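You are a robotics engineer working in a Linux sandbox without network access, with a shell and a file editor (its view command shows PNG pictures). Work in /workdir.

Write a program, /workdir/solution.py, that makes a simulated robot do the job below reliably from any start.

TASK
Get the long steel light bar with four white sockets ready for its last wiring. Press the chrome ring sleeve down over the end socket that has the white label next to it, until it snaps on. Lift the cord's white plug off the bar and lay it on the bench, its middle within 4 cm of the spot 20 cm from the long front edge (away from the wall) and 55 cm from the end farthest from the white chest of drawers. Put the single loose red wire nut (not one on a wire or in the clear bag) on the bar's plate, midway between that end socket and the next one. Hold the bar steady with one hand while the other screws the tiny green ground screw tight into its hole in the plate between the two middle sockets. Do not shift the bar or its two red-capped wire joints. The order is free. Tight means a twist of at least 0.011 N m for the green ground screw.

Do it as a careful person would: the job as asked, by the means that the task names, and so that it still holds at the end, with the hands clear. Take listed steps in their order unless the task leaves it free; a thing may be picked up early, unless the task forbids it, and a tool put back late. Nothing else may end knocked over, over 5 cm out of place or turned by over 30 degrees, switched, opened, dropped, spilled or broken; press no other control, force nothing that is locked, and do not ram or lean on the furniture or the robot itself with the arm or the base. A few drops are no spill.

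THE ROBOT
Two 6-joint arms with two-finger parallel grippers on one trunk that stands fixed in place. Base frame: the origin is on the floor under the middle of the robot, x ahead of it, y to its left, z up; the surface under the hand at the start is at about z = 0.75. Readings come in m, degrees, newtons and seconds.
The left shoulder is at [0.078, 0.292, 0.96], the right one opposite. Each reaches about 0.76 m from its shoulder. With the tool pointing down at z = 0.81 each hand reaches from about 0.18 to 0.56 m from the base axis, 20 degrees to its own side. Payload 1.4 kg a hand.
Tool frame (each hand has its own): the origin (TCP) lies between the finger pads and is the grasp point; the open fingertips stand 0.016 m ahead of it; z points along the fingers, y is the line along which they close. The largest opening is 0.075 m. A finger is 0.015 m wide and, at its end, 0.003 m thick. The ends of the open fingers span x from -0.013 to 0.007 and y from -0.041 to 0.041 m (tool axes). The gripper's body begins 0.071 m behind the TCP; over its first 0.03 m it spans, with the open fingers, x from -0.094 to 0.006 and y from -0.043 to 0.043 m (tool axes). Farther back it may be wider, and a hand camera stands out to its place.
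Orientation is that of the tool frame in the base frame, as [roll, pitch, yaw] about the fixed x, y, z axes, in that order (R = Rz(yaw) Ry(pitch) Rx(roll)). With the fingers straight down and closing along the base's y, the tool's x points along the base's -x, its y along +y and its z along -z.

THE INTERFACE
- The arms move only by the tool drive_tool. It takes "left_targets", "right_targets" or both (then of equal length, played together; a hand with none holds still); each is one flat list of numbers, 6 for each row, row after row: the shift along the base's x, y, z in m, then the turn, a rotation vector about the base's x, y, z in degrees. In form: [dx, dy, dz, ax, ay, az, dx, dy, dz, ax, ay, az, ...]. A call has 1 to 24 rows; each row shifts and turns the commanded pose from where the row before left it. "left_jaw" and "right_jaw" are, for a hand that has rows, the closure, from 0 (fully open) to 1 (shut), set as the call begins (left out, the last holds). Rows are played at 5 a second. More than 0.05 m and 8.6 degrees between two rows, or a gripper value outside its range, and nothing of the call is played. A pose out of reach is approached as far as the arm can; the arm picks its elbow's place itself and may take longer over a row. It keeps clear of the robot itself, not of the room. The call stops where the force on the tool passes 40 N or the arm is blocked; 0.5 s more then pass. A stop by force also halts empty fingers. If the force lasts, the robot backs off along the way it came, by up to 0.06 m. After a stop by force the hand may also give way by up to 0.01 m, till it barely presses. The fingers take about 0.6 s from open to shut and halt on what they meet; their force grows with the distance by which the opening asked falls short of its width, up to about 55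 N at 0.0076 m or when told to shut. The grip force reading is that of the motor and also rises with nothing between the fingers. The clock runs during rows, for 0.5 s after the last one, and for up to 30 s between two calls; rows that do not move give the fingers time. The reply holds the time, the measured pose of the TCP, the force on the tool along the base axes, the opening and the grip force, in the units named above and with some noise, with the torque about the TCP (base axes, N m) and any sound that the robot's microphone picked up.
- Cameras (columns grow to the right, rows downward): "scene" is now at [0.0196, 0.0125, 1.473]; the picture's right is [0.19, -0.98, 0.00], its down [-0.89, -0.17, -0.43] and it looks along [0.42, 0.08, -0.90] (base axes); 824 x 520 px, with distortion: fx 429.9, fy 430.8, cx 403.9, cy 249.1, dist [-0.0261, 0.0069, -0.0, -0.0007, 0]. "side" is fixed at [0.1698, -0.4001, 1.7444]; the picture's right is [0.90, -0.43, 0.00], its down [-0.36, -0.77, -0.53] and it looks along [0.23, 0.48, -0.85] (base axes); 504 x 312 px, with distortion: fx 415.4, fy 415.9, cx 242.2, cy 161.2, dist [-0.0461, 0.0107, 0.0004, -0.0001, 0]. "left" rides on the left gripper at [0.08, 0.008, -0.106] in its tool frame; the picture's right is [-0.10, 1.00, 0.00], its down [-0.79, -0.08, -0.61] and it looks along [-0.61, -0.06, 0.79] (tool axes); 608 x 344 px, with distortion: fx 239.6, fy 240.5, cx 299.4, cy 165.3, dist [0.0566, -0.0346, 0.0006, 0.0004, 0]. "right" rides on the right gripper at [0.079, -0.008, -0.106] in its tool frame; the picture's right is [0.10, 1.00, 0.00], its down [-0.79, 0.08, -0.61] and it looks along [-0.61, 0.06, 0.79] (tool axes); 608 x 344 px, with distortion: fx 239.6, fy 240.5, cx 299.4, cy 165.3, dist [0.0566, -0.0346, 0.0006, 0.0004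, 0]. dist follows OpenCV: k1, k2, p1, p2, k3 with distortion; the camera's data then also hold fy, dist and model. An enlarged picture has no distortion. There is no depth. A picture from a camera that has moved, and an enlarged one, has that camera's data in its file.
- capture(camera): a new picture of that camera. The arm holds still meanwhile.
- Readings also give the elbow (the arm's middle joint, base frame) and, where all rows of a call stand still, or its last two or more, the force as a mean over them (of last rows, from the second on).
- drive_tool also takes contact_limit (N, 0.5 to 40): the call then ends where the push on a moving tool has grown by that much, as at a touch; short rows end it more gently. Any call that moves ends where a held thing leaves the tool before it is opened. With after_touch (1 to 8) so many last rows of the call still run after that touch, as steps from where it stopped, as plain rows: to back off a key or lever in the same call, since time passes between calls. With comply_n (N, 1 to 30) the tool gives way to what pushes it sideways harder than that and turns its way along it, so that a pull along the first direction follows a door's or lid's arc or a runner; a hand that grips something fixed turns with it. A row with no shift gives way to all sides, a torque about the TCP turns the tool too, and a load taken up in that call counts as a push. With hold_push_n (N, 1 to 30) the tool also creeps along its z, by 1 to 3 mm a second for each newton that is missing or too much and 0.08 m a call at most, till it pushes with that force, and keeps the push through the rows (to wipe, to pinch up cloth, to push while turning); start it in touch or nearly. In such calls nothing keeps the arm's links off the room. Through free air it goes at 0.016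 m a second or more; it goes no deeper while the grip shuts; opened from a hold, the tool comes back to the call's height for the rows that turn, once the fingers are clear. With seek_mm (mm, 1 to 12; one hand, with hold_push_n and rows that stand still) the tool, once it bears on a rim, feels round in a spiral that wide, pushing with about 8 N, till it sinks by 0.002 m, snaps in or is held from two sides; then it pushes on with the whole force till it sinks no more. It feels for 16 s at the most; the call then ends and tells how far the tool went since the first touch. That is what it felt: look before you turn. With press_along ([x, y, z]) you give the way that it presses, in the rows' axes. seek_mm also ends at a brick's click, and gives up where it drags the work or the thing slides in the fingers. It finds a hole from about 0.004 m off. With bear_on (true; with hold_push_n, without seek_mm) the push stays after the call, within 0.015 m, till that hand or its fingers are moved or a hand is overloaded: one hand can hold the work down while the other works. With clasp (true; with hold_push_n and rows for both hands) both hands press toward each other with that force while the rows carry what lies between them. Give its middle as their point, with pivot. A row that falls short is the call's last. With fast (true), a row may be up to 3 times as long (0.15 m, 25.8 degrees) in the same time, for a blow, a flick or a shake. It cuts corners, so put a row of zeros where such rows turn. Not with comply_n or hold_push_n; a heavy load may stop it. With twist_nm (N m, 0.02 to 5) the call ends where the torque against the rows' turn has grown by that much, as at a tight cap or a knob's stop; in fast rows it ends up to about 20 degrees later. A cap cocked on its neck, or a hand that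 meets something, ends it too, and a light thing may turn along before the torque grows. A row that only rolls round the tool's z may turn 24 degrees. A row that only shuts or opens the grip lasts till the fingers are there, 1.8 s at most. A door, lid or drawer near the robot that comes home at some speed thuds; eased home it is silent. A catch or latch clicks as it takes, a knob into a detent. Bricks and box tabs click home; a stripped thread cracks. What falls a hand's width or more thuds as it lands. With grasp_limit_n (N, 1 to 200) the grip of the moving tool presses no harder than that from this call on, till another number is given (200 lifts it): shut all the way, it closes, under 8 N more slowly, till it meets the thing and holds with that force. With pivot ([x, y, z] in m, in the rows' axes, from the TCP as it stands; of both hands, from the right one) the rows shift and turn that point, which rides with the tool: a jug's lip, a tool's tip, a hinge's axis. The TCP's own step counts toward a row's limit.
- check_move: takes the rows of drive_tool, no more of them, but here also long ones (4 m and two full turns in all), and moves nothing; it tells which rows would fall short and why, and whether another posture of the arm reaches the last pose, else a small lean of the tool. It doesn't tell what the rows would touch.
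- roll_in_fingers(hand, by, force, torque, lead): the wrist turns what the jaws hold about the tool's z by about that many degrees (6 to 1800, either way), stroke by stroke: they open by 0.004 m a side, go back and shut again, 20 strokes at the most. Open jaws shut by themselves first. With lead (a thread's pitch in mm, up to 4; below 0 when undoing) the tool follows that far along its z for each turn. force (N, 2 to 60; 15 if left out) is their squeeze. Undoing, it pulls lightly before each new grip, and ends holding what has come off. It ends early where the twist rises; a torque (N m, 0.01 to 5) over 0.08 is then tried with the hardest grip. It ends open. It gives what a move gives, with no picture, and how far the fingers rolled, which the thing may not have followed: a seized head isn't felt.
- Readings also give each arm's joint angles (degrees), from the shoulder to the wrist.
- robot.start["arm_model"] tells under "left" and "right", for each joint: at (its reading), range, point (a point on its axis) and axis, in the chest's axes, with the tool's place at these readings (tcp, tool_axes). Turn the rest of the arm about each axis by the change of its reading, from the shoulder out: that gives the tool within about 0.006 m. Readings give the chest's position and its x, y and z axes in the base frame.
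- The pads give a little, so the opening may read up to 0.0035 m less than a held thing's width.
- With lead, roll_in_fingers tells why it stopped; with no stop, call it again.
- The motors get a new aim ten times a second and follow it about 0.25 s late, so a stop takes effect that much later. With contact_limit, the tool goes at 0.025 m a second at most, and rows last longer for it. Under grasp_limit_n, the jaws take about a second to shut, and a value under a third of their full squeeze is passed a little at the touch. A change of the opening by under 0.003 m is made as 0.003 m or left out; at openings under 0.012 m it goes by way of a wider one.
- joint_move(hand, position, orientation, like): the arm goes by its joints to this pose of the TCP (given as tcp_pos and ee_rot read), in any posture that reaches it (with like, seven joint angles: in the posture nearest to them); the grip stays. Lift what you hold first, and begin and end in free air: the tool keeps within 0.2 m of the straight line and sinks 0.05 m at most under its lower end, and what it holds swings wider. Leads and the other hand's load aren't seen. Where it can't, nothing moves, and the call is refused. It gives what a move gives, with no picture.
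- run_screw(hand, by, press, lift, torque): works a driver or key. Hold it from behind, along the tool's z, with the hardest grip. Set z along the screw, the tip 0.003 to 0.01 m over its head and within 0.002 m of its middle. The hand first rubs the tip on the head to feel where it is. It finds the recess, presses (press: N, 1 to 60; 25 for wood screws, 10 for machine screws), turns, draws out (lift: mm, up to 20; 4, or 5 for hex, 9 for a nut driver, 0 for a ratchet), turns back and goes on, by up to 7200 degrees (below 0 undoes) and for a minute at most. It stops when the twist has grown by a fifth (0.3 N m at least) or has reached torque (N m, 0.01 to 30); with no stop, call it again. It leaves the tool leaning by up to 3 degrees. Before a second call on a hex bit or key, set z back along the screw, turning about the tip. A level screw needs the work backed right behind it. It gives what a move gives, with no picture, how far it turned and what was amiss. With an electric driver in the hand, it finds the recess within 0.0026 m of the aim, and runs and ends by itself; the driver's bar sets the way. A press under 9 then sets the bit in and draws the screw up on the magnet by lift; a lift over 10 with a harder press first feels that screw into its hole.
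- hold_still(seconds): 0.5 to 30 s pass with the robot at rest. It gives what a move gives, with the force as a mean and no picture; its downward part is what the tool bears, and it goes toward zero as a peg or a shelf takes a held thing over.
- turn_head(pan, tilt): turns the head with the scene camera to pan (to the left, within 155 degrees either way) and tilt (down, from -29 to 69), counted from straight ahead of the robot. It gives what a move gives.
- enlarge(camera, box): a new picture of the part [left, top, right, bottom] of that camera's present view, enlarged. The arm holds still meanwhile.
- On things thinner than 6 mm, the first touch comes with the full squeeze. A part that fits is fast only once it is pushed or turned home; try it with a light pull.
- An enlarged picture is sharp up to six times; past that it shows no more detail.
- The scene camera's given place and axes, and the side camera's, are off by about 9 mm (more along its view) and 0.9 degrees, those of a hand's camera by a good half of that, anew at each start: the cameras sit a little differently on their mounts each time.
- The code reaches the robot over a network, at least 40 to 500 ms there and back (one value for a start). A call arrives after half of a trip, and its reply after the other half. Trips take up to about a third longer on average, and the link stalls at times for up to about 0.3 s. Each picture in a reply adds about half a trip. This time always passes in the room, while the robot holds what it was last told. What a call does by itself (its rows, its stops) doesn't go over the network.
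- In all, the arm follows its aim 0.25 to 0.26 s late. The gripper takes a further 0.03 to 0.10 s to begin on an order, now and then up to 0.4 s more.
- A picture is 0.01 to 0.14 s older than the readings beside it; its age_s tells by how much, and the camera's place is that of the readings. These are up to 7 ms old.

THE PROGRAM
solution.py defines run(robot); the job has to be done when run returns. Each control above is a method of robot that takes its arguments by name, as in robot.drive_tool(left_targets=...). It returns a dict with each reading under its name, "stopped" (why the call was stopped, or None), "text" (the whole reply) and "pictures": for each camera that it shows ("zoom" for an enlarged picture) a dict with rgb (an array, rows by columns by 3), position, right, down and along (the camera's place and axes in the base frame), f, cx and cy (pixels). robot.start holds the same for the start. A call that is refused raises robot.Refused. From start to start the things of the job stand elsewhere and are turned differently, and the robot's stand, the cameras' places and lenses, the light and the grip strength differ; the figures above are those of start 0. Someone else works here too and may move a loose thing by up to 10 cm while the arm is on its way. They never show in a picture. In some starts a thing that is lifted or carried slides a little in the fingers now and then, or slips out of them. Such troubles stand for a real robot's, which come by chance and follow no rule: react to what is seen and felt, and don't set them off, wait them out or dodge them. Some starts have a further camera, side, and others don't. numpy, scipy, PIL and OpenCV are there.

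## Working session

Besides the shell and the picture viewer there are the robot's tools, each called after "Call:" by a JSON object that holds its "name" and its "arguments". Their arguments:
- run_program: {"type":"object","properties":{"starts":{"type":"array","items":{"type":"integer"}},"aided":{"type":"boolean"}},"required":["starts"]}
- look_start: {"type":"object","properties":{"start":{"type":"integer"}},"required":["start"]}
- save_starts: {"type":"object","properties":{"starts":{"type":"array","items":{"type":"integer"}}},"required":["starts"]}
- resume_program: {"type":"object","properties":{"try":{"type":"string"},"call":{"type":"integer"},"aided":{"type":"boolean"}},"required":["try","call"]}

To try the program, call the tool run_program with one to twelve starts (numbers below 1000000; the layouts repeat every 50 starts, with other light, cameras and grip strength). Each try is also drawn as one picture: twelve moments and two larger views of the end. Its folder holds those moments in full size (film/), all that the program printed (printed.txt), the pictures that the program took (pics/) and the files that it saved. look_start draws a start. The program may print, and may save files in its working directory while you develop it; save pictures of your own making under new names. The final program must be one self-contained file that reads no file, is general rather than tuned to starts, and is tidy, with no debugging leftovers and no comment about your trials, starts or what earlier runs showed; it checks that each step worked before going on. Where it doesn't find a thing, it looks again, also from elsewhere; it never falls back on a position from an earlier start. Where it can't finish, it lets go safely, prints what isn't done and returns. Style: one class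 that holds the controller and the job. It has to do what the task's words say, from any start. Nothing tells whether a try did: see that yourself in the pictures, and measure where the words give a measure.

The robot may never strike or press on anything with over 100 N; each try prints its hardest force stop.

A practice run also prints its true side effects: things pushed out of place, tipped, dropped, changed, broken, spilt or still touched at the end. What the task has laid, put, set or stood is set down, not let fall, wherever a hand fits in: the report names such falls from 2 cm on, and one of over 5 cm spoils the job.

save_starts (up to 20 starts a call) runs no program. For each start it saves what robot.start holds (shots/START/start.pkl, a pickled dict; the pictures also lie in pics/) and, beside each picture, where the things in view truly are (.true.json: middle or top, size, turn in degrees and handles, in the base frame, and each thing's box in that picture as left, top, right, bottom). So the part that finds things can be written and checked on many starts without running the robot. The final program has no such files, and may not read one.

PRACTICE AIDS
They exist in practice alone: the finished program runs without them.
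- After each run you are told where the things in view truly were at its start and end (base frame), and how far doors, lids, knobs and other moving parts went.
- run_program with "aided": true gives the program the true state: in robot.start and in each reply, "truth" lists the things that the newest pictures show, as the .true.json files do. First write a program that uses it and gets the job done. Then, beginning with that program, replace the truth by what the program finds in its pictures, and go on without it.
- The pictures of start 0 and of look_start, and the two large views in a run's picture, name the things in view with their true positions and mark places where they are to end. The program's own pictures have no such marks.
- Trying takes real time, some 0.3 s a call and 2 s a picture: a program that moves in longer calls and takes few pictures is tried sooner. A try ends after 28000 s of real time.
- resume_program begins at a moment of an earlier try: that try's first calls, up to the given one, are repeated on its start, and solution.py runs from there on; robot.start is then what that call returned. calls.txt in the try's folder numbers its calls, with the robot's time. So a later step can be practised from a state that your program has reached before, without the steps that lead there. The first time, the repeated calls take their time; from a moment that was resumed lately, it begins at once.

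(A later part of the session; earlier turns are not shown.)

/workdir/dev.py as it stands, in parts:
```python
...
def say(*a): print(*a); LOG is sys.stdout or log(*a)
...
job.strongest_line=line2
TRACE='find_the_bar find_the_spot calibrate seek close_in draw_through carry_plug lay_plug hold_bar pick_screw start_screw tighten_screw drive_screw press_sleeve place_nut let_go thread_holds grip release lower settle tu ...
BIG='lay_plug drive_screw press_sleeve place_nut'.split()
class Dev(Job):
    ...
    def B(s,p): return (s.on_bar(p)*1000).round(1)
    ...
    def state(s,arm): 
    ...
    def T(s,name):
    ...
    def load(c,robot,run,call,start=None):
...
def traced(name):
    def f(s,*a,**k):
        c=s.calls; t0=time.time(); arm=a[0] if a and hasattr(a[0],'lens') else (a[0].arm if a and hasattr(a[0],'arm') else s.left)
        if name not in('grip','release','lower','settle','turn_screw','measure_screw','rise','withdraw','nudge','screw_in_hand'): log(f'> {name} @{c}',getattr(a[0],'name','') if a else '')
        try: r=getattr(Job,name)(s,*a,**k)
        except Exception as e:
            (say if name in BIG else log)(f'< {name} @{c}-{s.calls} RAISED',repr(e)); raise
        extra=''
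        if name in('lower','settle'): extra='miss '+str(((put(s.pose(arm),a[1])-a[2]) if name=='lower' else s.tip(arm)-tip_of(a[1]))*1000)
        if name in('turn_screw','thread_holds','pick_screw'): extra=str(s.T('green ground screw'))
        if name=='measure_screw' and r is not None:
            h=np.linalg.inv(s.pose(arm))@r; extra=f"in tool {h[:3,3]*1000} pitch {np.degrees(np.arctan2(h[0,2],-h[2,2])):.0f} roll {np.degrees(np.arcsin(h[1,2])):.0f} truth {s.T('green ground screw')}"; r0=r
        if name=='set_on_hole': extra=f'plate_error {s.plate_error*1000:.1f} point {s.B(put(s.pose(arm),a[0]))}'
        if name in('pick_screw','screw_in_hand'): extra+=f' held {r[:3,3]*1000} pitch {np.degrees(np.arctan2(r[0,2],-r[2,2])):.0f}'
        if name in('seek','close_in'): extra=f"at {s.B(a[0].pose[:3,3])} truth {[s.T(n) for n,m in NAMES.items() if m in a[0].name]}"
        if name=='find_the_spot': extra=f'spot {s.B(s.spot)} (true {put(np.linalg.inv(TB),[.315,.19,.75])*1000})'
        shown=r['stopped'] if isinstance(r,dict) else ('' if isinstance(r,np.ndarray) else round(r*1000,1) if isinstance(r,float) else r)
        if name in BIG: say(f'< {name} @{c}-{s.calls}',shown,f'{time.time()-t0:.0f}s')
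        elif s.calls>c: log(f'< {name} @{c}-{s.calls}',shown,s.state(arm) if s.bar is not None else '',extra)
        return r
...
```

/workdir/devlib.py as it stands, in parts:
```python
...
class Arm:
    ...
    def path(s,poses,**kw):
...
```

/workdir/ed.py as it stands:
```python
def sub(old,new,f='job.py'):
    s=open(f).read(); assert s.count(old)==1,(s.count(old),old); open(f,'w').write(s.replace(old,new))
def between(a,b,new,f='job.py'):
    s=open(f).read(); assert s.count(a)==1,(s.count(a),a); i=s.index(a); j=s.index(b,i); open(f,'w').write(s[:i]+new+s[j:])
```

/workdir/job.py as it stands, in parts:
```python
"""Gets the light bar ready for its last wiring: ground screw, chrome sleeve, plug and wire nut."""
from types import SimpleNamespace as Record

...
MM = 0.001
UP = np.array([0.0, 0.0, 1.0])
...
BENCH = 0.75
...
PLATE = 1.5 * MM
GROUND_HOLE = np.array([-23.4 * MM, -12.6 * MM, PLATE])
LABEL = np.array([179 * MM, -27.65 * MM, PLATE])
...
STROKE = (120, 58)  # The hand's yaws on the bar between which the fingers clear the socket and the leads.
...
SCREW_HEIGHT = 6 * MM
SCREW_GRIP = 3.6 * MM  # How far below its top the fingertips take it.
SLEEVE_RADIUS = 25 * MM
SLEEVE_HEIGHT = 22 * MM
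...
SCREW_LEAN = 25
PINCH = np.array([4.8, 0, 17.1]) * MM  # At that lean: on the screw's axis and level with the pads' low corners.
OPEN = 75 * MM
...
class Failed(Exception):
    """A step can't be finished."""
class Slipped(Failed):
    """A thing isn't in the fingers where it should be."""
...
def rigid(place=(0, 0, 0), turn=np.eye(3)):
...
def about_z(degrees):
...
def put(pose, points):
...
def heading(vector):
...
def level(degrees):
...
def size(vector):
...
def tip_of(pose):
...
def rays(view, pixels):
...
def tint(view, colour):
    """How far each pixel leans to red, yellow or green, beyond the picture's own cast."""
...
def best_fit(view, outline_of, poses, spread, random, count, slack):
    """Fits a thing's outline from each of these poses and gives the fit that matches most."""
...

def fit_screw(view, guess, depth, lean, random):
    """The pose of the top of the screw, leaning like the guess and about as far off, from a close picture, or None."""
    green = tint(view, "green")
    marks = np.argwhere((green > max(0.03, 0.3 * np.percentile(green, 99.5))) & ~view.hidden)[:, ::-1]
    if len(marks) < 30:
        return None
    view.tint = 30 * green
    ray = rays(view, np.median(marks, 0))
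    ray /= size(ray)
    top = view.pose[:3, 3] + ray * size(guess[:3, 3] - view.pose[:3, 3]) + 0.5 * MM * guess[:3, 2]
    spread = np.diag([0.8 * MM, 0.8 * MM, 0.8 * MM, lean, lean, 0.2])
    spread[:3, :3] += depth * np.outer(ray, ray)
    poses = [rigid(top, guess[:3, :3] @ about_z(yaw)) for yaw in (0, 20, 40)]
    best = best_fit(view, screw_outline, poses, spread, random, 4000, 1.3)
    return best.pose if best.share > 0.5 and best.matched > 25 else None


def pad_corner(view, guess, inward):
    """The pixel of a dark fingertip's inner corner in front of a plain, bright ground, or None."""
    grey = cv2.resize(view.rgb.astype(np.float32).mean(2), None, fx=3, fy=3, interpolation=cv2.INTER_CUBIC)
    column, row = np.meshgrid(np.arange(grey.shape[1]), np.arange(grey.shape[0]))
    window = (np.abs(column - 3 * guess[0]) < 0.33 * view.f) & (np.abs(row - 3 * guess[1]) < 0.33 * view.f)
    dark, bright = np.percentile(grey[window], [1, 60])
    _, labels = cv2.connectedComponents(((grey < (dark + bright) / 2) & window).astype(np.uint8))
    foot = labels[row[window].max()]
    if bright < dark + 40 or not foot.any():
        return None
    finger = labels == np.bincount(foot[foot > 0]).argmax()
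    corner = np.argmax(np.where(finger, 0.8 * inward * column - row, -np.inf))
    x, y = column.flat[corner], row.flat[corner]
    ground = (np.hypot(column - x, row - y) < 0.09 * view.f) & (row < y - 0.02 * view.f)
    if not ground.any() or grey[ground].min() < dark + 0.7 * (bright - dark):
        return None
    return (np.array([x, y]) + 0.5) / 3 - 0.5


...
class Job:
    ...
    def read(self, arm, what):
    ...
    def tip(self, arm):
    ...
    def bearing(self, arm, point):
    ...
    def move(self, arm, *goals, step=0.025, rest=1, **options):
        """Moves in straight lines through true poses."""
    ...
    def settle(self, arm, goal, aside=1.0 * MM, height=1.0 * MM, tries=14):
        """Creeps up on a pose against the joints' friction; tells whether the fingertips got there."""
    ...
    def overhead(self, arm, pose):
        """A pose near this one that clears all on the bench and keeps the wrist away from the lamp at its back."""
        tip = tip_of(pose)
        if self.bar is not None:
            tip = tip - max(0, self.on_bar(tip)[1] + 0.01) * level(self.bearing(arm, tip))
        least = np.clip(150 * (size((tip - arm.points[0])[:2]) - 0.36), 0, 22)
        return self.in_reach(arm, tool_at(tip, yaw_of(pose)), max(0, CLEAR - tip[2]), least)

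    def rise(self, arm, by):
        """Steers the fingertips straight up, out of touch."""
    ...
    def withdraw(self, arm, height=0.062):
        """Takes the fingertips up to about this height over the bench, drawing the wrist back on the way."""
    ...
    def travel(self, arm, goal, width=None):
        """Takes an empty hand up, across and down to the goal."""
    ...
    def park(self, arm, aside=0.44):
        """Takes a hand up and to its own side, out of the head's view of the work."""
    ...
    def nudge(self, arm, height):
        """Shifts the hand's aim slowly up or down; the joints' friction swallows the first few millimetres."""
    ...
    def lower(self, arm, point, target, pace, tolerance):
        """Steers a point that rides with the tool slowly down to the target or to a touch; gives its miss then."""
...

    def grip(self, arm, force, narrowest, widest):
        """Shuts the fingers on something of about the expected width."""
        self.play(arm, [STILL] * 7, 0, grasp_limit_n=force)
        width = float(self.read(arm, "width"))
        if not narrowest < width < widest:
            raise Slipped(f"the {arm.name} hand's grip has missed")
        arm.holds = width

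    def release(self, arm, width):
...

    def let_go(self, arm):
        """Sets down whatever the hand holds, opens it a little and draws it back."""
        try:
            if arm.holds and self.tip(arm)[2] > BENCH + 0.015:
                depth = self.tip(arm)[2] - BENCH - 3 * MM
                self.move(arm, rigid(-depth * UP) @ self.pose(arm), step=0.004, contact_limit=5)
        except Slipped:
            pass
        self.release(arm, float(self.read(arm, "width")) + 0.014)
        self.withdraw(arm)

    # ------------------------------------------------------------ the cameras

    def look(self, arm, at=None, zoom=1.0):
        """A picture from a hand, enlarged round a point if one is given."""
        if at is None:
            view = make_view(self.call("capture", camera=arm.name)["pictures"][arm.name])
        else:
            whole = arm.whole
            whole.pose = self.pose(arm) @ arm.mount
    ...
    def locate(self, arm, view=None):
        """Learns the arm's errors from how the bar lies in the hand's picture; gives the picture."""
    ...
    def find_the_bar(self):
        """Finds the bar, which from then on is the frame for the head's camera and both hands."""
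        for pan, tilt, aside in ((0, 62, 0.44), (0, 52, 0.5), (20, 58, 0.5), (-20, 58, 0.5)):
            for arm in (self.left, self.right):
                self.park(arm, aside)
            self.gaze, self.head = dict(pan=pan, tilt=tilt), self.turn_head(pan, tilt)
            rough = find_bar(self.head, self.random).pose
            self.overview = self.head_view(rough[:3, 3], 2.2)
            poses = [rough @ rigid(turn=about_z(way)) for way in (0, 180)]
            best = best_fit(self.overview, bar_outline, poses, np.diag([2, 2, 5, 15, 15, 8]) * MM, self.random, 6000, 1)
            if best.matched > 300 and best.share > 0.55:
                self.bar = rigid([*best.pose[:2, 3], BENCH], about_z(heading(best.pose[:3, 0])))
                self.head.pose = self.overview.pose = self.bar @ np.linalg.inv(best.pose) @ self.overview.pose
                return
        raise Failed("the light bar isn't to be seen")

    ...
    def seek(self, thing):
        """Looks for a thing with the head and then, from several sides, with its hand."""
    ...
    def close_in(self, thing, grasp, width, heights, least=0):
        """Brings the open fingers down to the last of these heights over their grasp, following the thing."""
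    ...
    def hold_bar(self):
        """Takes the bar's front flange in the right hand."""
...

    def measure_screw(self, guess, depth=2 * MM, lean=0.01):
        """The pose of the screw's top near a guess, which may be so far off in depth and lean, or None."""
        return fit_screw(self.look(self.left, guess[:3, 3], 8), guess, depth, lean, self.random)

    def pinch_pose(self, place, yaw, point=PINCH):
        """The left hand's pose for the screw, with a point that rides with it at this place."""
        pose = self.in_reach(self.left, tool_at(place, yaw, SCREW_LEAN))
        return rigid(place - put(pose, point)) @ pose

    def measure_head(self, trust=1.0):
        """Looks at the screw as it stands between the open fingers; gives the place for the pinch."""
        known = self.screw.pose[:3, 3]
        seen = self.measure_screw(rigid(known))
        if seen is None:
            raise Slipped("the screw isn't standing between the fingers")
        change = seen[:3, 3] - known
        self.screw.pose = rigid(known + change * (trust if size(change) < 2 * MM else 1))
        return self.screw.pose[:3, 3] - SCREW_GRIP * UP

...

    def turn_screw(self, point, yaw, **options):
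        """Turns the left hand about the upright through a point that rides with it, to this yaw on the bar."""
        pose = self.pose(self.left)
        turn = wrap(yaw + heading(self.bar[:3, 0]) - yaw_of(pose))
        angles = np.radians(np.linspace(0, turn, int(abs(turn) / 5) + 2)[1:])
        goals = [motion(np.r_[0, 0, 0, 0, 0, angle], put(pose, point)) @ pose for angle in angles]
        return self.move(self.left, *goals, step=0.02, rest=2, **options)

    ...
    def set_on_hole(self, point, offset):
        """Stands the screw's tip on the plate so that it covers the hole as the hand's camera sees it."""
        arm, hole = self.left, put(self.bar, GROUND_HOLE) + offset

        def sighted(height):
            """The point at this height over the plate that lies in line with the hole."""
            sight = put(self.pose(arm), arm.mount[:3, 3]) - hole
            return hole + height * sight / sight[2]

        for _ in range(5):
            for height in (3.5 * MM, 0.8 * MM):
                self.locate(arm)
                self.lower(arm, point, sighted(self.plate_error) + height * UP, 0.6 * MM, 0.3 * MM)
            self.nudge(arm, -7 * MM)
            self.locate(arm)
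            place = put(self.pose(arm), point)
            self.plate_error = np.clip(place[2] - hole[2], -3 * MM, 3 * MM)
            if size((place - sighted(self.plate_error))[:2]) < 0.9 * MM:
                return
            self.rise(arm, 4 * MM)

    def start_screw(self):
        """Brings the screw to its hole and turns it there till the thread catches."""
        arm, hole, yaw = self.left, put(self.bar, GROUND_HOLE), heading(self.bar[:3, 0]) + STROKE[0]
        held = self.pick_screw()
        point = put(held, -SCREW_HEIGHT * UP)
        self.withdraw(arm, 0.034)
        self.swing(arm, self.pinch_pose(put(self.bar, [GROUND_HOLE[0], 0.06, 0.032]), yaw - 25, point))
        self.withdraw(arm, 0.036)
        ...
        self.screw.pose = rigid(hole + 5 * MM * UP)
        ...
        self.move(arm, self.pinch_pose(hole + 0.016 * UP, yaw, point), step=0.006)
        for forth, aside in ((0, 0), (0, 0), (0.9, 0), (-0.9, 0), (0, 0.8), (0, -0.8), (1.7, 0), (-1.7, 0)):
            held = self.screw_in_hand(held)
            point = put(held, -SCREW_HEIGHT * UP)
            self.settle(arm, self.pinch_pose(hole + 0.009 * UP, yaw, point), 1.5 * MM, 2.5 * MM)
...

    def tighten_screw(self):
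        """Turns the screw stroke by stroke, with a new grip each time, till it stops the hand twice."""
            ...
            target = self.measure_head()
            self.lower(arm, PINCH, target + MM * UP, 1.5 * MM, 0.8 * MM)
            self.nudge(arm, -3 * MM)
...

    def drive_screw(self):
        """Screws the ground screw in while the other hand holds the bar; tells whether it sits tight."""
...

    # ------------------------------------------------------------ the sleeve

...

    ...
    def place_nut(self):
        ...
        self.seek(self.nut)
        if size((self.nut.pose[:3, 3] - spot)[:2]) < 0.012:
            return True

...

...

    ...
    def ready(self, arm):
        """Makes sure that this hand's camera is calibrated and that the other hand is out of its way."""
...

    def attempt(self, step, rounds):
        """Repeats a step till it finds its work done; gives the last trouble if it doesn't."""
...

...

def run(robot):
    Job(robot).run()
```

```bash
cd /workdir && cp job.py job_v3.py && cat > e4.py <<'EOF'
from ed import *
sub('''GROUND_HOLE = np.array([-23.4 * MM, -12.6 * MM, PLATE])''','''GROUND_HOLE = np.array([-24 * MM, -12.7 * MM, PLATE])''')
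sub('''SCREW_GRIP = 3.6 * MM  # How far below its top the fingertips take it.
''','''SCREW_GRIP = 4.6 * MM  # How far below its top the fingertips take it: past its washer, short of its tip.
''')
sub('''PINCH = np.array([4.8, 0, 17.1]) * MM''','''PINCH = np.array([5.4, 0, 16.85]) * MM''')
between('''def fit_screw(view, guess, depth, lean, random):''','''def pad_corner(''','''def fit_screw(view, guess, random):
    """The top of the screw, leaning like the guess and about as far off, from a close picture, or None."""
    green = tint(view, "green")
    marks = np.argwhere((green > max(0.03, 0.3 * np.percentile(green, 99.5))) & ~view.hidden)[:, ::-1]
    if len(marks) < 30:
        return None
    view.tint = 30 * green
    ray = rays(view, np.median(marks, 0))
    ray /= size(ray)
    top = view.pose[:3, 3] + ray * size(guess[:3, 3] - view.pose[:3, 3]) + 0.5 * MM * guess[:3, 2]
    spread = np.diag([0.8 * MM, 0.8 * MM, 0.8 * MM, 0.015, 0.015, 0.2])
    spread[:3, :3] += 1.5 * MM * np.outer(ray, ray)
    poses = [rigid(top, guess[:3, :3] @ about_z(yaw)) for yaw in (0, 20, 40)]
    best = best_fit(view, screw_outline, poses, spread, random, 4000, 1.3)
    return best.pose[:3, 3] if best.share > 0.48 and best.matched > 22 else None


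''')
sub('''    def grip(self, arm, force, narrowest, widest):''','''    def touch_down(self, arm):
        """Lowers the hand till it rests on something; gives its pose at the touch."""
        for _ in range(8):
            before = self.pose(arm)
            self.nudge(arm, -5 * MM)
            if self.tip(arm)[2] > tip_of(before)[2] - 0.8 * MM:
                return before
        raise Failed(f"the {arm.name} hand finds nothing to rest on")

    def grip(self, arm, force, narrowest, widest):''')
between('''    def measure_screw(self, guess, depth=2 * MM, lean=0.01):''','''    def pinch_pose(''','''    def measure_screw(self, guess, normal=None):
        """The screw's top near a guessed pose, or None; with a normal, on that plane through the guess."""
        view = self.look(self.left, guess[:3, 3], 8)
        top, eye = fit_screw(view, guess, self.random), view.pose[:3, 3]
        if top is None or normal is None:
            return top
        return eye + (top - eye) * ((guess[:3, 3] - eye) @ normal) / ((top - eye) @ normal)

''')
between('''    def measure_head(self, trust=1.0):''','''    def turn_screw(''','''    def measure_head(self, normal=None):
        """Looks at the screw as it stands between the open fingers; gives the place for the pinch."""
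        top = self.measure_screw(self.screw.pose, normal)
        if top is None:
            raise Slipped("the screw isn't standing between the fingers")
        self.screw.pose = rigid(top)
        return top - SCREW_GRIP * UP

    def screw_in_hand(self, held, normal):
        """The pose of the screw's top in the tool's frame, given that it has moved on a plane if at all."""
        pose = self.pose(self.left)
        top = self.measure_screw(pose @ held, normal)
        return held if top is None else rigid(put(np.linalg.inv(pose), top) * [1, 0, 1], held[:3, :3])

    def pick_screw(self):
        """Takes the standing screw so that its tip juts out; gives the pose of its top in the tool's frame."""
        arm = self.left

        def grasp(screw):
            return self.pinch_pose(screw[:3, 3] - SCREW_GRIP * UP, self.bearing(arm, screw[:3, 3]))

        self.close_in(self.screw, grasp, 0.016, (0.04, 0.02, 0.009))
        self.lower(arm, PINCH, self.measure_head() - MM * UP, 1.5 * MM, 1.5 * MM)
        floor = put(self.touch_down(arm), PINCH)[2]
        self.screw.pose[2, 3] = floor + SCREW_HEIGHT
        for _ in range(10):
            target = self.measure_head(UP)
            miss = put(self.pose(arm), PINCH) - target
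            if -0.9 * MM < miss[2] < 0.6 * MM and size(miss[:2]) < 1.6 * MM:
                self.grip(arm, 30, 5 * MM, 9.5 * MM)
                if put(self.pose(arm), PINCH)[2] > floor + 0.4 * MM:
                    return self.screw_in_hand(np.linalg.inv(self.pose(arm)) @ self.screw.pose, UP)
                self.release(arm, 0.016)
                continue
            if miss[2] < 0.6 * MM or size(miss[:2]) > 1.2 * MM + 0.3 * miss[2]:
                self.rise(arm, 2 * MM - min(miss[2], MM))
            self.lower(arm, PINCH, target, 0.7 * MM, 0.7 * MM)
            self.nudge(arm, 2 * MM)
        raise Failed("the fingers don't come to rest at the screw's head")

''')
between('''        for _ in range(5):
            for height in (3.5 * MM, 0.8 * MM):''','''    def start_screw(self):''','''        for tries in range(5):
            if tries:
                self.rise(arm, 4 * MM)
            for height in (3.5 * MM, 0.8 * MM):
                self.locate(arm)
                self.lower(arm, point, sighted(self.plate_error) + height * UP, 0.6 * MM, 0.5 * MM)
            self.touch_down(arm)
            self.locate(arm)
            place = put(self.pose(arm), point)
            self.plate_error = np.clip(place[2] - hole[2], -3 * MM, 3 * MM)
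            if size((place - sighted(self.plate_error))[:2]) < 1.8 * MM:
                return

''')
sub('''        for forth, aside in ((0, 0), (0, 0), (0.9, 0), (-0.9, 0), (0, 0.8), (0, -0.8), (1.7, 0), (-1.7, 0)):
            held = self.screw_in_hand(held)
''','''        for forth, aside in ((0, 0), (0, 0), (1.5, 0), (-1.5, 0), (0, 1.5), (0, -1.5)):
            held = self.screw_in_hand(held, level(yaw))
''')
sub('''            self.lower(arm, PINCH, target + MM * UP, 1.5 * MM, 0.8 * MM)''','''            self.lower(arm, PINCH, target + 2 * MM * UP, 1.5 * MM, 0.8 * MM)''')
between('''    def drive_screw(self):''','''    # ------------------------------------------------------------ the sleeve''','''    def screw_in(self):
        """Starts the screw in its hole, unless it stands there already, and tightens it."""
        arm, hole = self.left, put(self.bar, GROUND_HOLE)
        self.seek(self.screw)
        if self.threaded and size((self.screw.pose[:3, 3] - hole)[:2]) < 7 * MM:
            yaw = heading(self.bar[:3, 0]) + STROKE[0]
            self.travel(arm, self.pinch_pose(hole + 0.05 * UP, yaw), 0.016)
            self.screw.pose = rigid(hole + SCREW_HEIGHT * UP)
            for height in (0.025, 0.01):
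                self.locate(arm)
                self.settle(arm, self.pinch_pose(hole + height * UP, yaw), 1.5 * MM, 2.5 * MM)
        else:
            self.start_screw()
            self.threaded = True
        self.tighten_screw()
        self.rise(arm, 4 * MM)
        top = self.measure_screw(self.screw.pose)
        self.withdraw(arm)
        return top is not None and size(top - hole) < 0.012

    def drive_screw(self):
        """Holds the bar with the right hand for as long as the left one works on the screw."""
        for arm in (self.left, self.right):
            self.ready(arm)
        self.hold_bar()
        trouble = self.attempt(self.screw_in, 3, self.left)
        if trouble:
            raise Failed(trouble)
        self.let_go(self.right)
        return True

''')
between('''    def attempt(self, step, rounds):''','''def run(robot):''','''    def attempt(self, step, rounds, arm):
        """Repeats a hand's step till it finds its work done; gives the last trouble if it doesn't."""
        trouble = "it doesn't end up where it belongs"
        for _ in range(rounds):
            try:
                if step():
                    return None
            except (Failed, self.robot.Refused) as error:
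                trouble = str(error)
                self.let_go(arm)
        return trouble

    def run(self):
        for task, step, rounds, arm in (("The light bar isn't found", self.find_the_bar, 1, self.left),
                                        ("The plug isn't laid on its spot", self.lay_plug, 7, self.left),
                                        ("The ground screw isn't screwed tight", self.drive_screw, 2, self.right),
                                        ("The sleeve isn't snapped on", self.press_sleeve, 4, self.right),
                                        ("The wire nut isn't on the plate", self.place_nut, 5, self.right)):
            trouble = self.attempt(step, rounds, arm)
            if trouble:
                print(f"{task}: {trouble}.")
            if self.bar is None:
                print("Nothing of the job is done.")
                return
        for arm in (self.left, self.right):
            self.attempt(lambda: self.park(arm) or True, 1, arm)


''')
between('''    def let_go(self, arm):''','''    # ------------------------------------------------------------ the cameras''','''    def let_go(self, arm):
        """Sets down whatever the hand holds, opens it a little and draws it back."""
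        with suppress(Failed):
            if arm.holds and self.tip(arm)[2] > BENCH + 0.015:
                depth = self.tip(arm)[2] - BENCH - 3 * MM
                self.move(arm, rigid(-depth * UP) @ self.pose(arm), step=0.004, contact_limit=5)
        self.release(arm, float(self.read(arm, "width")) + (0.014 if arm.holds else 0.004))
        with suppress(Failed):
            self.withdraw(arm)

''')
sub('''from types import''','''from contextlib import suppress
from types import''')
sub('''        if self.bar is not None:
            best = best_fit(view, bar_outline, [self.bar], np.diag([3, 3, 0, 0, 0, 8]) * MM, self.random, 4000, 1)
            if best.matched > 100 and best.share > 0.5:
                view.pose = np.linalg.inv(best.motion) @ view.pose
        return view''','''        for wider in (1, 4) if self.bar is not None else ():
            spread = wider * np.diag([3, 3, 0, 0, 0, 8]) * MM
            best = best_fit(view, bar_outline, [self.bar], spread, self.random, 4000 * wider, 1)
            if best.matched > 100 and best.share > 0.5:
                view.pose = np.linalg.inv(best.motion) @ view.pose
                break
        return view''')
sub('''                self.head.pose = self.overview.pose = self.bar @ np.linalg.inv(best.pose) @ self.overview.pose
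                return
''','''                self.head.pose = self.overview.pose = self.bar @ np.linalg.inv(best.pose) @ self.overview.pose
                return True
''')
sub('''        if size((self.nut.pose[:3, 3] - spot)[:2]) < 0.012:''','''        if size((self.nut.pose[:3, 3] - spot)[:2]) < 0.015:''')
sub('''        if name=='measure_screw' and r is not None:
            h=np.linalg.inv(s.pose(arm))@r; extra=f"in tool {h[:3,3]*1000} pitch {np.degrees(np.arctan2(h[0,2],-h[2,2])):.0f} roll {np.degrees(np.arcsin(h[1,2])):.0f} truth {s.T('green ground screw')}"; r0=r''','''        if name=='measure_screw' and r is not None:
            extra=f"top {s.B(r)} in tool {put(np.linalg.inv(s.pose(arm)),r)*1000} truth {s.T('green ground screw')}"
        if name=='touch_down': extra=f'touch tip {s.B(tip_of(r))}\'''','dev.py')
sub("set_on_hole nudge screw_in_hand'.split()","set_on_hole nudge screw_in_hand touch_down screw_in'.split()",'dev.py')
sub("BIG='lay_plug drive_screw","BIG='lay_plug screw_in drive_screw",'dev.py')
sub("'withdraw','nudge','screw_in_hand'):","'withdraw','nudge','screw_in_hand','touch_down'):",'dev.py')
EOF
python e4.py && python -c "import dev" && cat > solution.py <<'EOF'
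import sys; sys.path.insert(0,'/workdir')
from dev import *
def run(robot):
    j=Dev.load(robot,43,136,9); arm=j.left
    j.close_in=lambda *a:None
    for k in range(8):
        c=j.calls
        held=j.pick_screw(); say(k,j.calls-c,'held',held[:3,3]*1000,j.state(arm),j.T('green ground screw'))
        j.release(arm,.016); j.rise(arm,7*MM); j.locate(arm)
EOF
```

```text
(no output)
```

Call:
{"name": "resume_program", "arguments": {"try": "043_start9", "call": 136, "aided": true}}

```text
start 9: the program crashed; ended at 244 s after 0 calls; force stops 0; side effects: light bar is still touched; picture: runs/045_start9/film.png
truly, at the start (base frame, m): fourth lampholder middle [0.529, -0.097, 0.767], turned to 0.0 degrees (shut -2.0, open 2.0); extension cord plug middle [0.506, 0.012, 0.76], turned -121.0 degrees; bench top top [0.46, -0.06, 0.75], turned -90.0 degrees; spare wire nut middle [0.308, -0.061, 0.762], turned 91.0 degrees; light bar last gap top [0.514, -0.026, 0.752], turned -84.0 degrees; vanity light bar middle [0.507, 0.119, 0.76], turned -84.0 degrees; wire nut middle [0.418, 0.094, 0.757], turned -152.0 degrees; wire nut middle [0.428, 0.118, 0.757], turned -127.0 degrees; white wire splice middle [0.423, 0.085, 0.757], turned -152.0 degrees; black wire splice middle [0.437, 0.112, 0.757], turned -127.0 degrees; neutral cord tail middle [0.431, 0.035, 0.753]; live cord tail middle [0.447, 0.051, 0.753]; white lead middle [0.494, 0.066, 0.78]; black lead middle [0.501, 0.062, 0.784]; second lampholder middle [0.499, 0.192, 0.767], turned to 0.0 degrees (shut -2.0, open 2.0); split cord end middle [0.438, -0.012, 0.752], turned -90.0 degrees
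truly, at the end (base frame, m): fourth lampholder middle [0.528, -0.097, 0.767], turned to 0.0 degrees (shut -2.0, open 2.0); extension cord plug middle [0.302, 0.246, 0.758], turned 161.0 degrees; bench top top [0.46, -0.06, 0.75], turned -90.0 degrees; spare wire nut middle [0.308, -0.061, 0.762], turned 91.0 degrees; light bar last gap top [0.513, -0.026, 0.752], turned -84.0 degrees; vanity light bar middle [0.506, 0.119, 0.76], turned -84.0 degrees; split cord end middle [0.437, -0.012, 0.752], turned -89.0 degrees; second lampholder middle [0.499, 0.192, 0.767], turned to 0.0 degrees (shut -2.0, open 2.0); first lampholder middle [0.485, 0.336, 0.767], turned to 0.0 degrees (shut -2.0, open 2.0); neutral cord tail middle [0.43, 0.035, 0.753]; extension cord middle [0.412, 0.029, 0.753]; third lampholder middle [0.513, 0.047, 0.767], turned to 0.0 degrees (shut -2.0, open 2.0); live cord tail middle [0.446, 0.051, 0.752]; black lead middle [0.499, 0.062, 0.784]; white lead middle [0.493, 0.066, 0.78]; mounting crossbar middle [0.625, -0.091, 0.751], turned -111.0 degrees
truly, parts that move: fourth lampholder turns from -2 (shut) to 2 (open) degrees: 0 at the start, 0 to 0 on the way, 0 at the end; second lampholder turns from -2 (shut) to 2 (open) degrees: 0 at the start, 0 to 0 on the way, 0 at the end; first lampholder turns from -2 (shut) to 2 (open) degrees: 0 at the start, 0 to 0 on the way, 0 at the end; reset button slides from 0 (shut) to 3 (open) mm: -0 at the start, -0 to -0 on the way, -0 at the end; power block switch turns from -12 (shut) to 12 (open) degrees: -12 at the start, -12 to -12 on the way, -12 at the end; third lampholder turns from -2 (shut) to 2 (open) degrees: 0 at the start, 0 to 0 on the way, 0 at the end
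Traceback (most recent call last):
  File "solution.py", line 8, in run
    held=j.pick_screw(); say(k,j.calls-c,'held',held[:3,3]*1000,j.state(arm),j.T('green ground screw'))
  File "/workdir/dev.py", line 106, in f
    try: r=getattr(Job,name)(s,*a,**k)
           ~~~~~~~~~~~~~~~~~^^^^^^^^^^
  File "/workdir/job.py", line 1196, in pick_screw
    self.lower(arm, PINCH, self.measure_head() - MM * UP, 1.5 * MM, 1.5 * MM)
                           ~~~~~~~~~~~~~~~~~^^
  File "/workdir/job.py", line 1176, in measure_head
    top = self.measure_screw(self.screw.pose, normal)
  File "/workdir/dev.py", line 106, in f
    try: r=getattr(Job,name)(s,*a,**k)
           ~~~~~~~~~~~~~~~~~^^^^^^^^^^
  File "/workdir/job.py", line 1163, in measure_screw
    view = self.look(self.left, guess[:3, 3], 8)
  File "/workdir/job.py", line 883, in look
    view = self.enlarged(arm.name, whole, at, zoom)
  File "/workdir/job.py", line 896, in enlarged
    return make_view(self.call("enlarge", camera=camera, box=box)["pictures"]["zoom"])
                     ~~~~~~~~~^^^^^^^^^^^^^^^^^^^^^^^^^^^^^^^^^^^
  File "/workdir/dev.py", line 63, in call
    r=super().call(control,**k); b=brief(r)
  File "/workdir/job.py", line 664, in call
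    reply = getattr(self.robot, control)(**arguments)
  File "/workdir/dev.py", line 129, in f
    s.j.dump(); out=getattr(s.r,n)(**k); s.j.calls+=1; s.j.note(out); return out
    ~~~~~~~~^^
  File "/workdir/dev.py", line 90, in dump
    with open(f'st/{s.calls}.pkl','wb') as f: P(f).dump(d)
                                              ~~~~~~~~~^^^
AttributeError: Can't get local object 'run.<locals>.<lambda>'
```

```bash
cd /workdir && sed -i 's/    j.close_in=lambda \*a:None/    Dev.close_in=lambda *a:None/' solution.py
```

```text
(no output)
```

Call:
{"name": "resume_program", "arguments": {"try": "043_start9", "call": 136, "aided": true}}

```text
start 9: the program ran to its end; ended at 945 s after 460 calls; force stops 0; side effects: light bar is still touched; picture: runs/046_start9/film.png
truly, at the start (base frame, m): fourth lampholder middle [0.529, -0.097, 0.767], turned to 0.0 degrees (shut -2.0, open 2.0); extension cord plug middle [0.506, 0.012, 0.76], turned -121.0 degrees; bench top top [0.46, -0.06, 0.75], turned -90.0 degrees; spare wire nut middle [0.308, -0.061, 0.762], turned 91.0 degrees; light bar last gap top [0.514, -0.026, 0.752], turned -84.0 degrees; vanity light bar middle [0.507, 0.119, 0.76], turned -84.0 degrees; wire nut middle [0.418, 0.094, 0.757], turned -152.0 degrees; wire nut middle [0.428, 0.118, 0.757], turned -127.0 degrees; white wire splice middle [0.423, 0.085, 0.757], turned -152.0 degrees; black wire splice middle [0.437, 0.112, 0.757], turned -127.0 degrees; neutral cord tail middle [0.431, 0.035, 0.753]; live cord tail middle [0.447, 0.051, 0.753]; white lead middle [0.494, 0.066, 0.78]; black lead middle [0.501, 0.062, 0.784]; second lampholder middle [0.499, 0.192, 0.767], turned to 0.0 degrees (shut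 -2.0, open 2.0); split cord end middle [0.438, -0.012, 0.752], turned -90.0 degrees
truly, at the end (base frame, m): fourth lampholder middle [0.533, -0.092, 0.767], turned to 0.0 degrees (shut -2.0, open 2.0); extension cord plug middle [0.301, 0.246, 0.758], turned 161.0 degrees; bench top top [0.46, -0.06, 0.75], turned -90.0 degrees; spare wire nut middle [0.308, -0.061, 0.762], turned 91.0 degrees; light bar last gap top [0.517, -0.021, 0.752], turned -84.0 degrees; vanity light bar middle [0.509, 0.124, 0.76], turned -84.0 degrees; green ground screw middle [0.569, 0.269, 0.753], turned -64.0 degrees; split cord end middle [0.437, -0.012, 0.752], turned -89.0 degrees; second lampholder middle [0.501, 0.196, 0.767], turned to 0.0 degrees (shut -2.0, open 2.0); first lampholder middle [0.484, 0.341, 0.767], turned to 0.0 degrees (shut -2.0, open 2.0); neutral cord tail middle [0.431, 0.035, 0.753]; extension cord middle [0.412, 0.029, 0.753]; live cord tail middle [0.446, 0.051, 0.752]; third lampholder middle [0.517, 0.052, 0.767], turned to 0.0 degrees (shut -2.0, open 2.0); black lead middle [0.501, 0.065, 0.784]; white lead middle [0.494, 0.069, 0.78]
truly, parts that move: fourth lampholder turns from -2 (shut) to 2 (open) degrees: 0 at the start, 0 to 0 on the way, 0 at the end; second lampholder turns from -2 (shut) to 2 (open) degrees: 0 at the start, 0 to 0 on the way, 0 at the end; first lampholder turns from -2 (shut) to 2 (open) degrees: 0 at the start, 0 to 0 on the way, 0 at the end; third lampholder turns from -2 (shut) to 2 (open) degrees: 0 at the start, 0 to 0 on the way, 0 at the end
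0 33 held [ 1.9 -0.  13.5] L tip [-146.1   80.7    5.4] yaw 80 lean 25 w 7.3 Fz 0.5 ([-143, 78, 3], -89.0, 0)
1 62 held [ 3.5 -0.  12.8] L tip [-140.7   82.2    3.7] yaw 80 lean 26 w 7.3 Fz 0.7 ([-142, 78, 3], -88.0, 0)
2 65 held [ 2.3  0.  12.5] L tip [-142.5   77.7    5.6] yaw 80 lean 25 w 6.4 Fz -0.1 ([-142, 77, 3], -64.0, 4)
3 69 held [ 3.2 -0.  12.5] L tip [-139.1   81.3    3.5] yaw 79 lean 26 w 6.4 Fz -0.1 ([-142, 77, 3], -64.0, 0)
4 43 held [ 2.7 -0.  13.3] L tip [-138.8   80.3    4. ] yaw 79 lean 26 w 6.4 Fz 0.4 ([-142, 77, 3], -64.0, 0)
5 43 held [ 1.6 -0.  12.9] L tip [-137.6   79.8    3.5] yaw 79 lean 26 w 6.4 Fz 1.0 ([-142, 77, 3], -64.0, 0)
6 47 held [ 3.9 -0.  12.3] L tip [-136.7   81.4    4. ] yaw 79 lean 26 w 6.4 Fz 0.7 ([-142, 77, 3], -64.0, 0)
7 44 held [ 3.3 -0.  12.9] L tip [-137.5   79.9    3.9] yaw 79 lean 26 w 6.4 Fz 0.7 ([-142, 77, 3], -64.0, 0)
```

```bash
cd /workdir && grep -E '^< (touch_down|lower|grip|rise|pick_screw)|^< measure_screw' runs/046_start9/log.txt | sed -e 's/yaw.*Fz/Fz/' -e 's/truth.*//' -e 's/None L//' -e 's/ L tip/ tip/' -e 's/top \[[^]]*\]//' | cut -c1-130 | sed -n '1,52p'; grep -E 'fit#' runs/046_start9/log.txt | awk '{printf "%s/%s ",$3,$4}'
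```

```text
< measure_screw @136-137  tip [-142.4   82.7   16.1] Fz 0.8  in tool [ 9.1  1.4 22.4] 
< lower @137-142  tip [-143.8   80.8    3.9] Fz 1.8 miss [-1.1 -0.2  0.1]
< touch_down @142-143  tip [-144.1   81.2    3.2] Fz 3.8 touch tip [-143.8   80.8    3.9]
< measure_screw @143-144  tip [-144.1   81.2    3.2] Fz 3.8  in tool [ 3.2  1.5 10.5] 
< rise @144-150  tip [-144.9   78.6    9.1] Fz -1.7 
< lower @150-165  tip [-145.8   80.9    5.6] Fz 1.1 miss [0.2 0.1 0.3]
< measure_screw @166-167  tip [-146.    80.9    5.8] Fz 0.3  in tool [ 2.6  0.3 13.7] 
< grip @167-168  tip [-146.1   80.7    5.4] Fz 0.5 
< measure_screw @168-169  tip [-146.1   80.7    5.4] Fz 0.5  in tool [ 1.9 -0.1 13.5] 
< pick_screw @136-169  tip [-146.1   80.7    5.4] Fz 0.5 ([-143, 78, 3], -89.0, 0) held [ 1.9 -0.  13.5] pitch -25
< rise @170-175  tip [-146.3   80.    14.5] Fz -2.9 
< measure_screw @176-177  tip [-143.2   79.5   13.6] Fz -2.9  in tool [ 4.9 -0.4 21.5] 
< lower @177-188  tip [-142.3   82.     4.4] Fz 1.1 miss [ 0.3 -0.1  0.4]
< touch_down @188-190  tip [-142.1   82.3    1.8] Fz 5.4 touch tip [-142.4   82.3    2.2]
< measure_screw @190-191  tip [-142.1   82.3    1.8] Fz 5.4  in tool [ 4.2 -0.6 10.3] 
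< rise @191-198  tip [-142.9   78.     6.5] Fz -1.9 
< lower @198-210  tip [-142.    80.2    3.4] Fz 0.8 miss [-0.3  0.2 -0.1]
< measure_screw @211-212  tip [-141.7   80.     3.4] Fz 0.0  in tool [ 1.4 -0.4 13.5] 
< rise @212-216  tip [-142.5   78.2    9. ] Fz -1.6 
< lower @216-223  tip [-141.1   82.6    8.7] Fz 1.6 miss [0.5 0.3 5.2]
< measure_screw @224-225  tip [-141.    82.6    8.7] Fz 0.5  in tool [ 5.9 -0.2 17.2] 
< lower @225-234  tip [-140.3   82.2    3.8] Fz 1.2 miss [ 0.1 -0.5  0.2]
< measure_screw @235-236  tip [-140.7   82.3    3.8] Fz 0.9  in tool [ 3.9  0.1 12.7] 
< grip @236-237  tip [-140.7   82.2    3.7] Fz 0.7 
< measure_screw @237-238  tip [-140.7   82.2    3.7] Fz 0.7  in tool [ 3.5 -0.2 12.8] 
< pick_screw @176-238  tip [-140.7   82.2    3.7] Fz 0.7 ([-142, 78, 3], -88.0, 0) held [ 3.5 -0.  12.8] pitch -26
< rise @239-244  tip [-140.7   82.    13.4] Fz -1.6 
< measure_screw @245-246  tip [-140.9   82.4   13.6] Fz -1.6  in tool [ 7.8  0.  20. ] 
< lower @246-255  tip [-140.9   81.3    4.9] Fz 0.2 miss [-0.2 -0.2  0.7]
< touch_down @255-256  tip [-140.7   82.5    4.4] Fz 1.6 touch tip [-140.9   81.3    4.9]
< measure_screw @256-257  tip [-140.7   82.5    4.4] Fz 1.6  in tool [6.3 0.3 9.1] 
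< rise @257-262  tip [-141.1   80.2    9.7] Fz -1.2 
< lower @262-283  tip [-141.2   81.9    6.7] Fz 2.2 miss [ 3.5 -0.2  0.4]
< measure_screw @284-285  tip [-141.1   81.9    6.9] Fz 0.2  in tool [ 6.4  0.4 11.9] 
< rise @285-288  tip [-141.4   80.8   11.5] Fz -1.1 
< lower @288-306  tip [-142.4   77.8    5.4] Fz 0.0 miss [-1.2  0.2 -0.9]
< measure_screw @307-308  tip [-142.6   77.8    5.5] Fz -0.6  in tool [ 1.8  0.4 12.6] 
< grip @308-309  tip [-142.5   77.7    5.6] Fz -0.1 
< measure_screw @309-310  tip [-142.5   77.7    5.6] Fz -0.1  in tool [ 2.3  0.1 12.5] 
< pick_screw @245-310  tip [-142.5   77.7    5.6] Fz -0.1 ([-142, 77, 3], -64.0, 4) held [ 2.3  0.  12.5] pitch -25
< rise @311-315  tip [-142.6   75.5   12.7] Fz -1.3 
< measure_screw @316-317  tip [-140.9   75.1   12.3] Fz -1.3  in tool [ 1.2  0.  21.7] 
< lower @317-324  tip [-140.2   82.    12.2] Fz 1.1 miss [1.3 0.5 8.1]
< touch_down @324-328  tip [-139.3   83.     1.9] Fz 6.3 touch tip [-139.9   82.9    2.4]
< measure_screw @328-329  tip [-139.3   83.     1.9] Fz 6.3  in tool [ 5.6 -0.1  9.5] 
< rise @329-337  tip [-140.4   78.8    9.6] Fz -2.9 
< lower @337-356  tip [-139.5   80.5    2.7] Fz 1.7 miss [ 0.9 -0.2 -1.1]
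< measure_screw @357-358  tip [-139.4   80.5    2.8] Fz 1.0  in tool [ 2.6 -0.  12. ] 
< rise @358-362  tip [-140.    76.7    7.4] Fz -2.1 
< lower @362-370  tip [-138.8   81.4    7.4] Fz 1.3 miss [ 0.5 -0.4  3.7]
< measure_screw @371-372  tip [-139.1   81.5    7.6] Fz 0.2  in tool [ 5.2  0.1 16.1] 
< lower @372-381  tip [-138.7   81.3    3.6] Fz 1.1 miss [ 0.1 -0.5 -0.2]
76/0.79 77/0.76 75/0.74 52/0.87 76/0.75 72/0.71 74/0.73 76/0.79 75/0.74 57/0.93 77/0.76 74/0.73 74/0.73 72/0.71 34/0.67 78/0.76 76/0.74 76/0.74 76/0.74 78/0.76 47/0.92 71/0.7 78/0.76 76/0.74 43/0.84 81/0.79 77/0.75 78/0.76 43/0.86 75/0.74 77/0.75 71/0.69 52/0.91 76/0.74 77/0.75 76/0.74 43/0.78 
```

```bash
cd /workdir; ls; wc -l job.py dev.py; cat solution.py; ls runs | tail -20
```

```text
__pycache__
ba.py
ba2.pkl
ba2.py
ba7.pkl
barm.py
dev.py
dev_old.py
devlib.py
e1.py
e2.py
e3.py
e4.py
ed.py
fiterr.py
heavy
job.py
job_v1.py
job_v2.py
job_v3.py
ortho.py
pics
pl.py
res7.pkl
runs
shots
solution.py
start0
t1.py
t10.py
t11.py
t12.py
t13.py
t14.py
t15.py
t16.py
t17.py
t18.py
t19.py
t2.py
t20.py
t21.py
t3.py
t4.py
t5.py
t6.py
t7.py
t8.py
t9.py
tl.py
trk.py
v
 1454 job.py
  134 dev.py
 1588 total
import sys; sys.path.insert(0,'/workdir')
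from dev import *
def run(robot):
    j=Dev.load(robot,43,136,9); arm=j.left
    Dev.close_in=lambda *a:None
    for k in range(8):
        c=j.calls
        held=j.pick_screw(); say(k,j.calls-c,'held',held[:3,3]*1000,j.state(arm),j.T('green ground screw'))
        j.release(arm,.016); j.rise(arm,7*MM); j.locate(arm)
038_start4
038_start6
039_start2
039_start3
039_start4
039_start6
040_start4
041_start4
042_start4
043_start10
043_start11
043_start12
043_start13
043_start25
043_start7
043_start8
043_start9
044_start9
045_start9
046_start9
```

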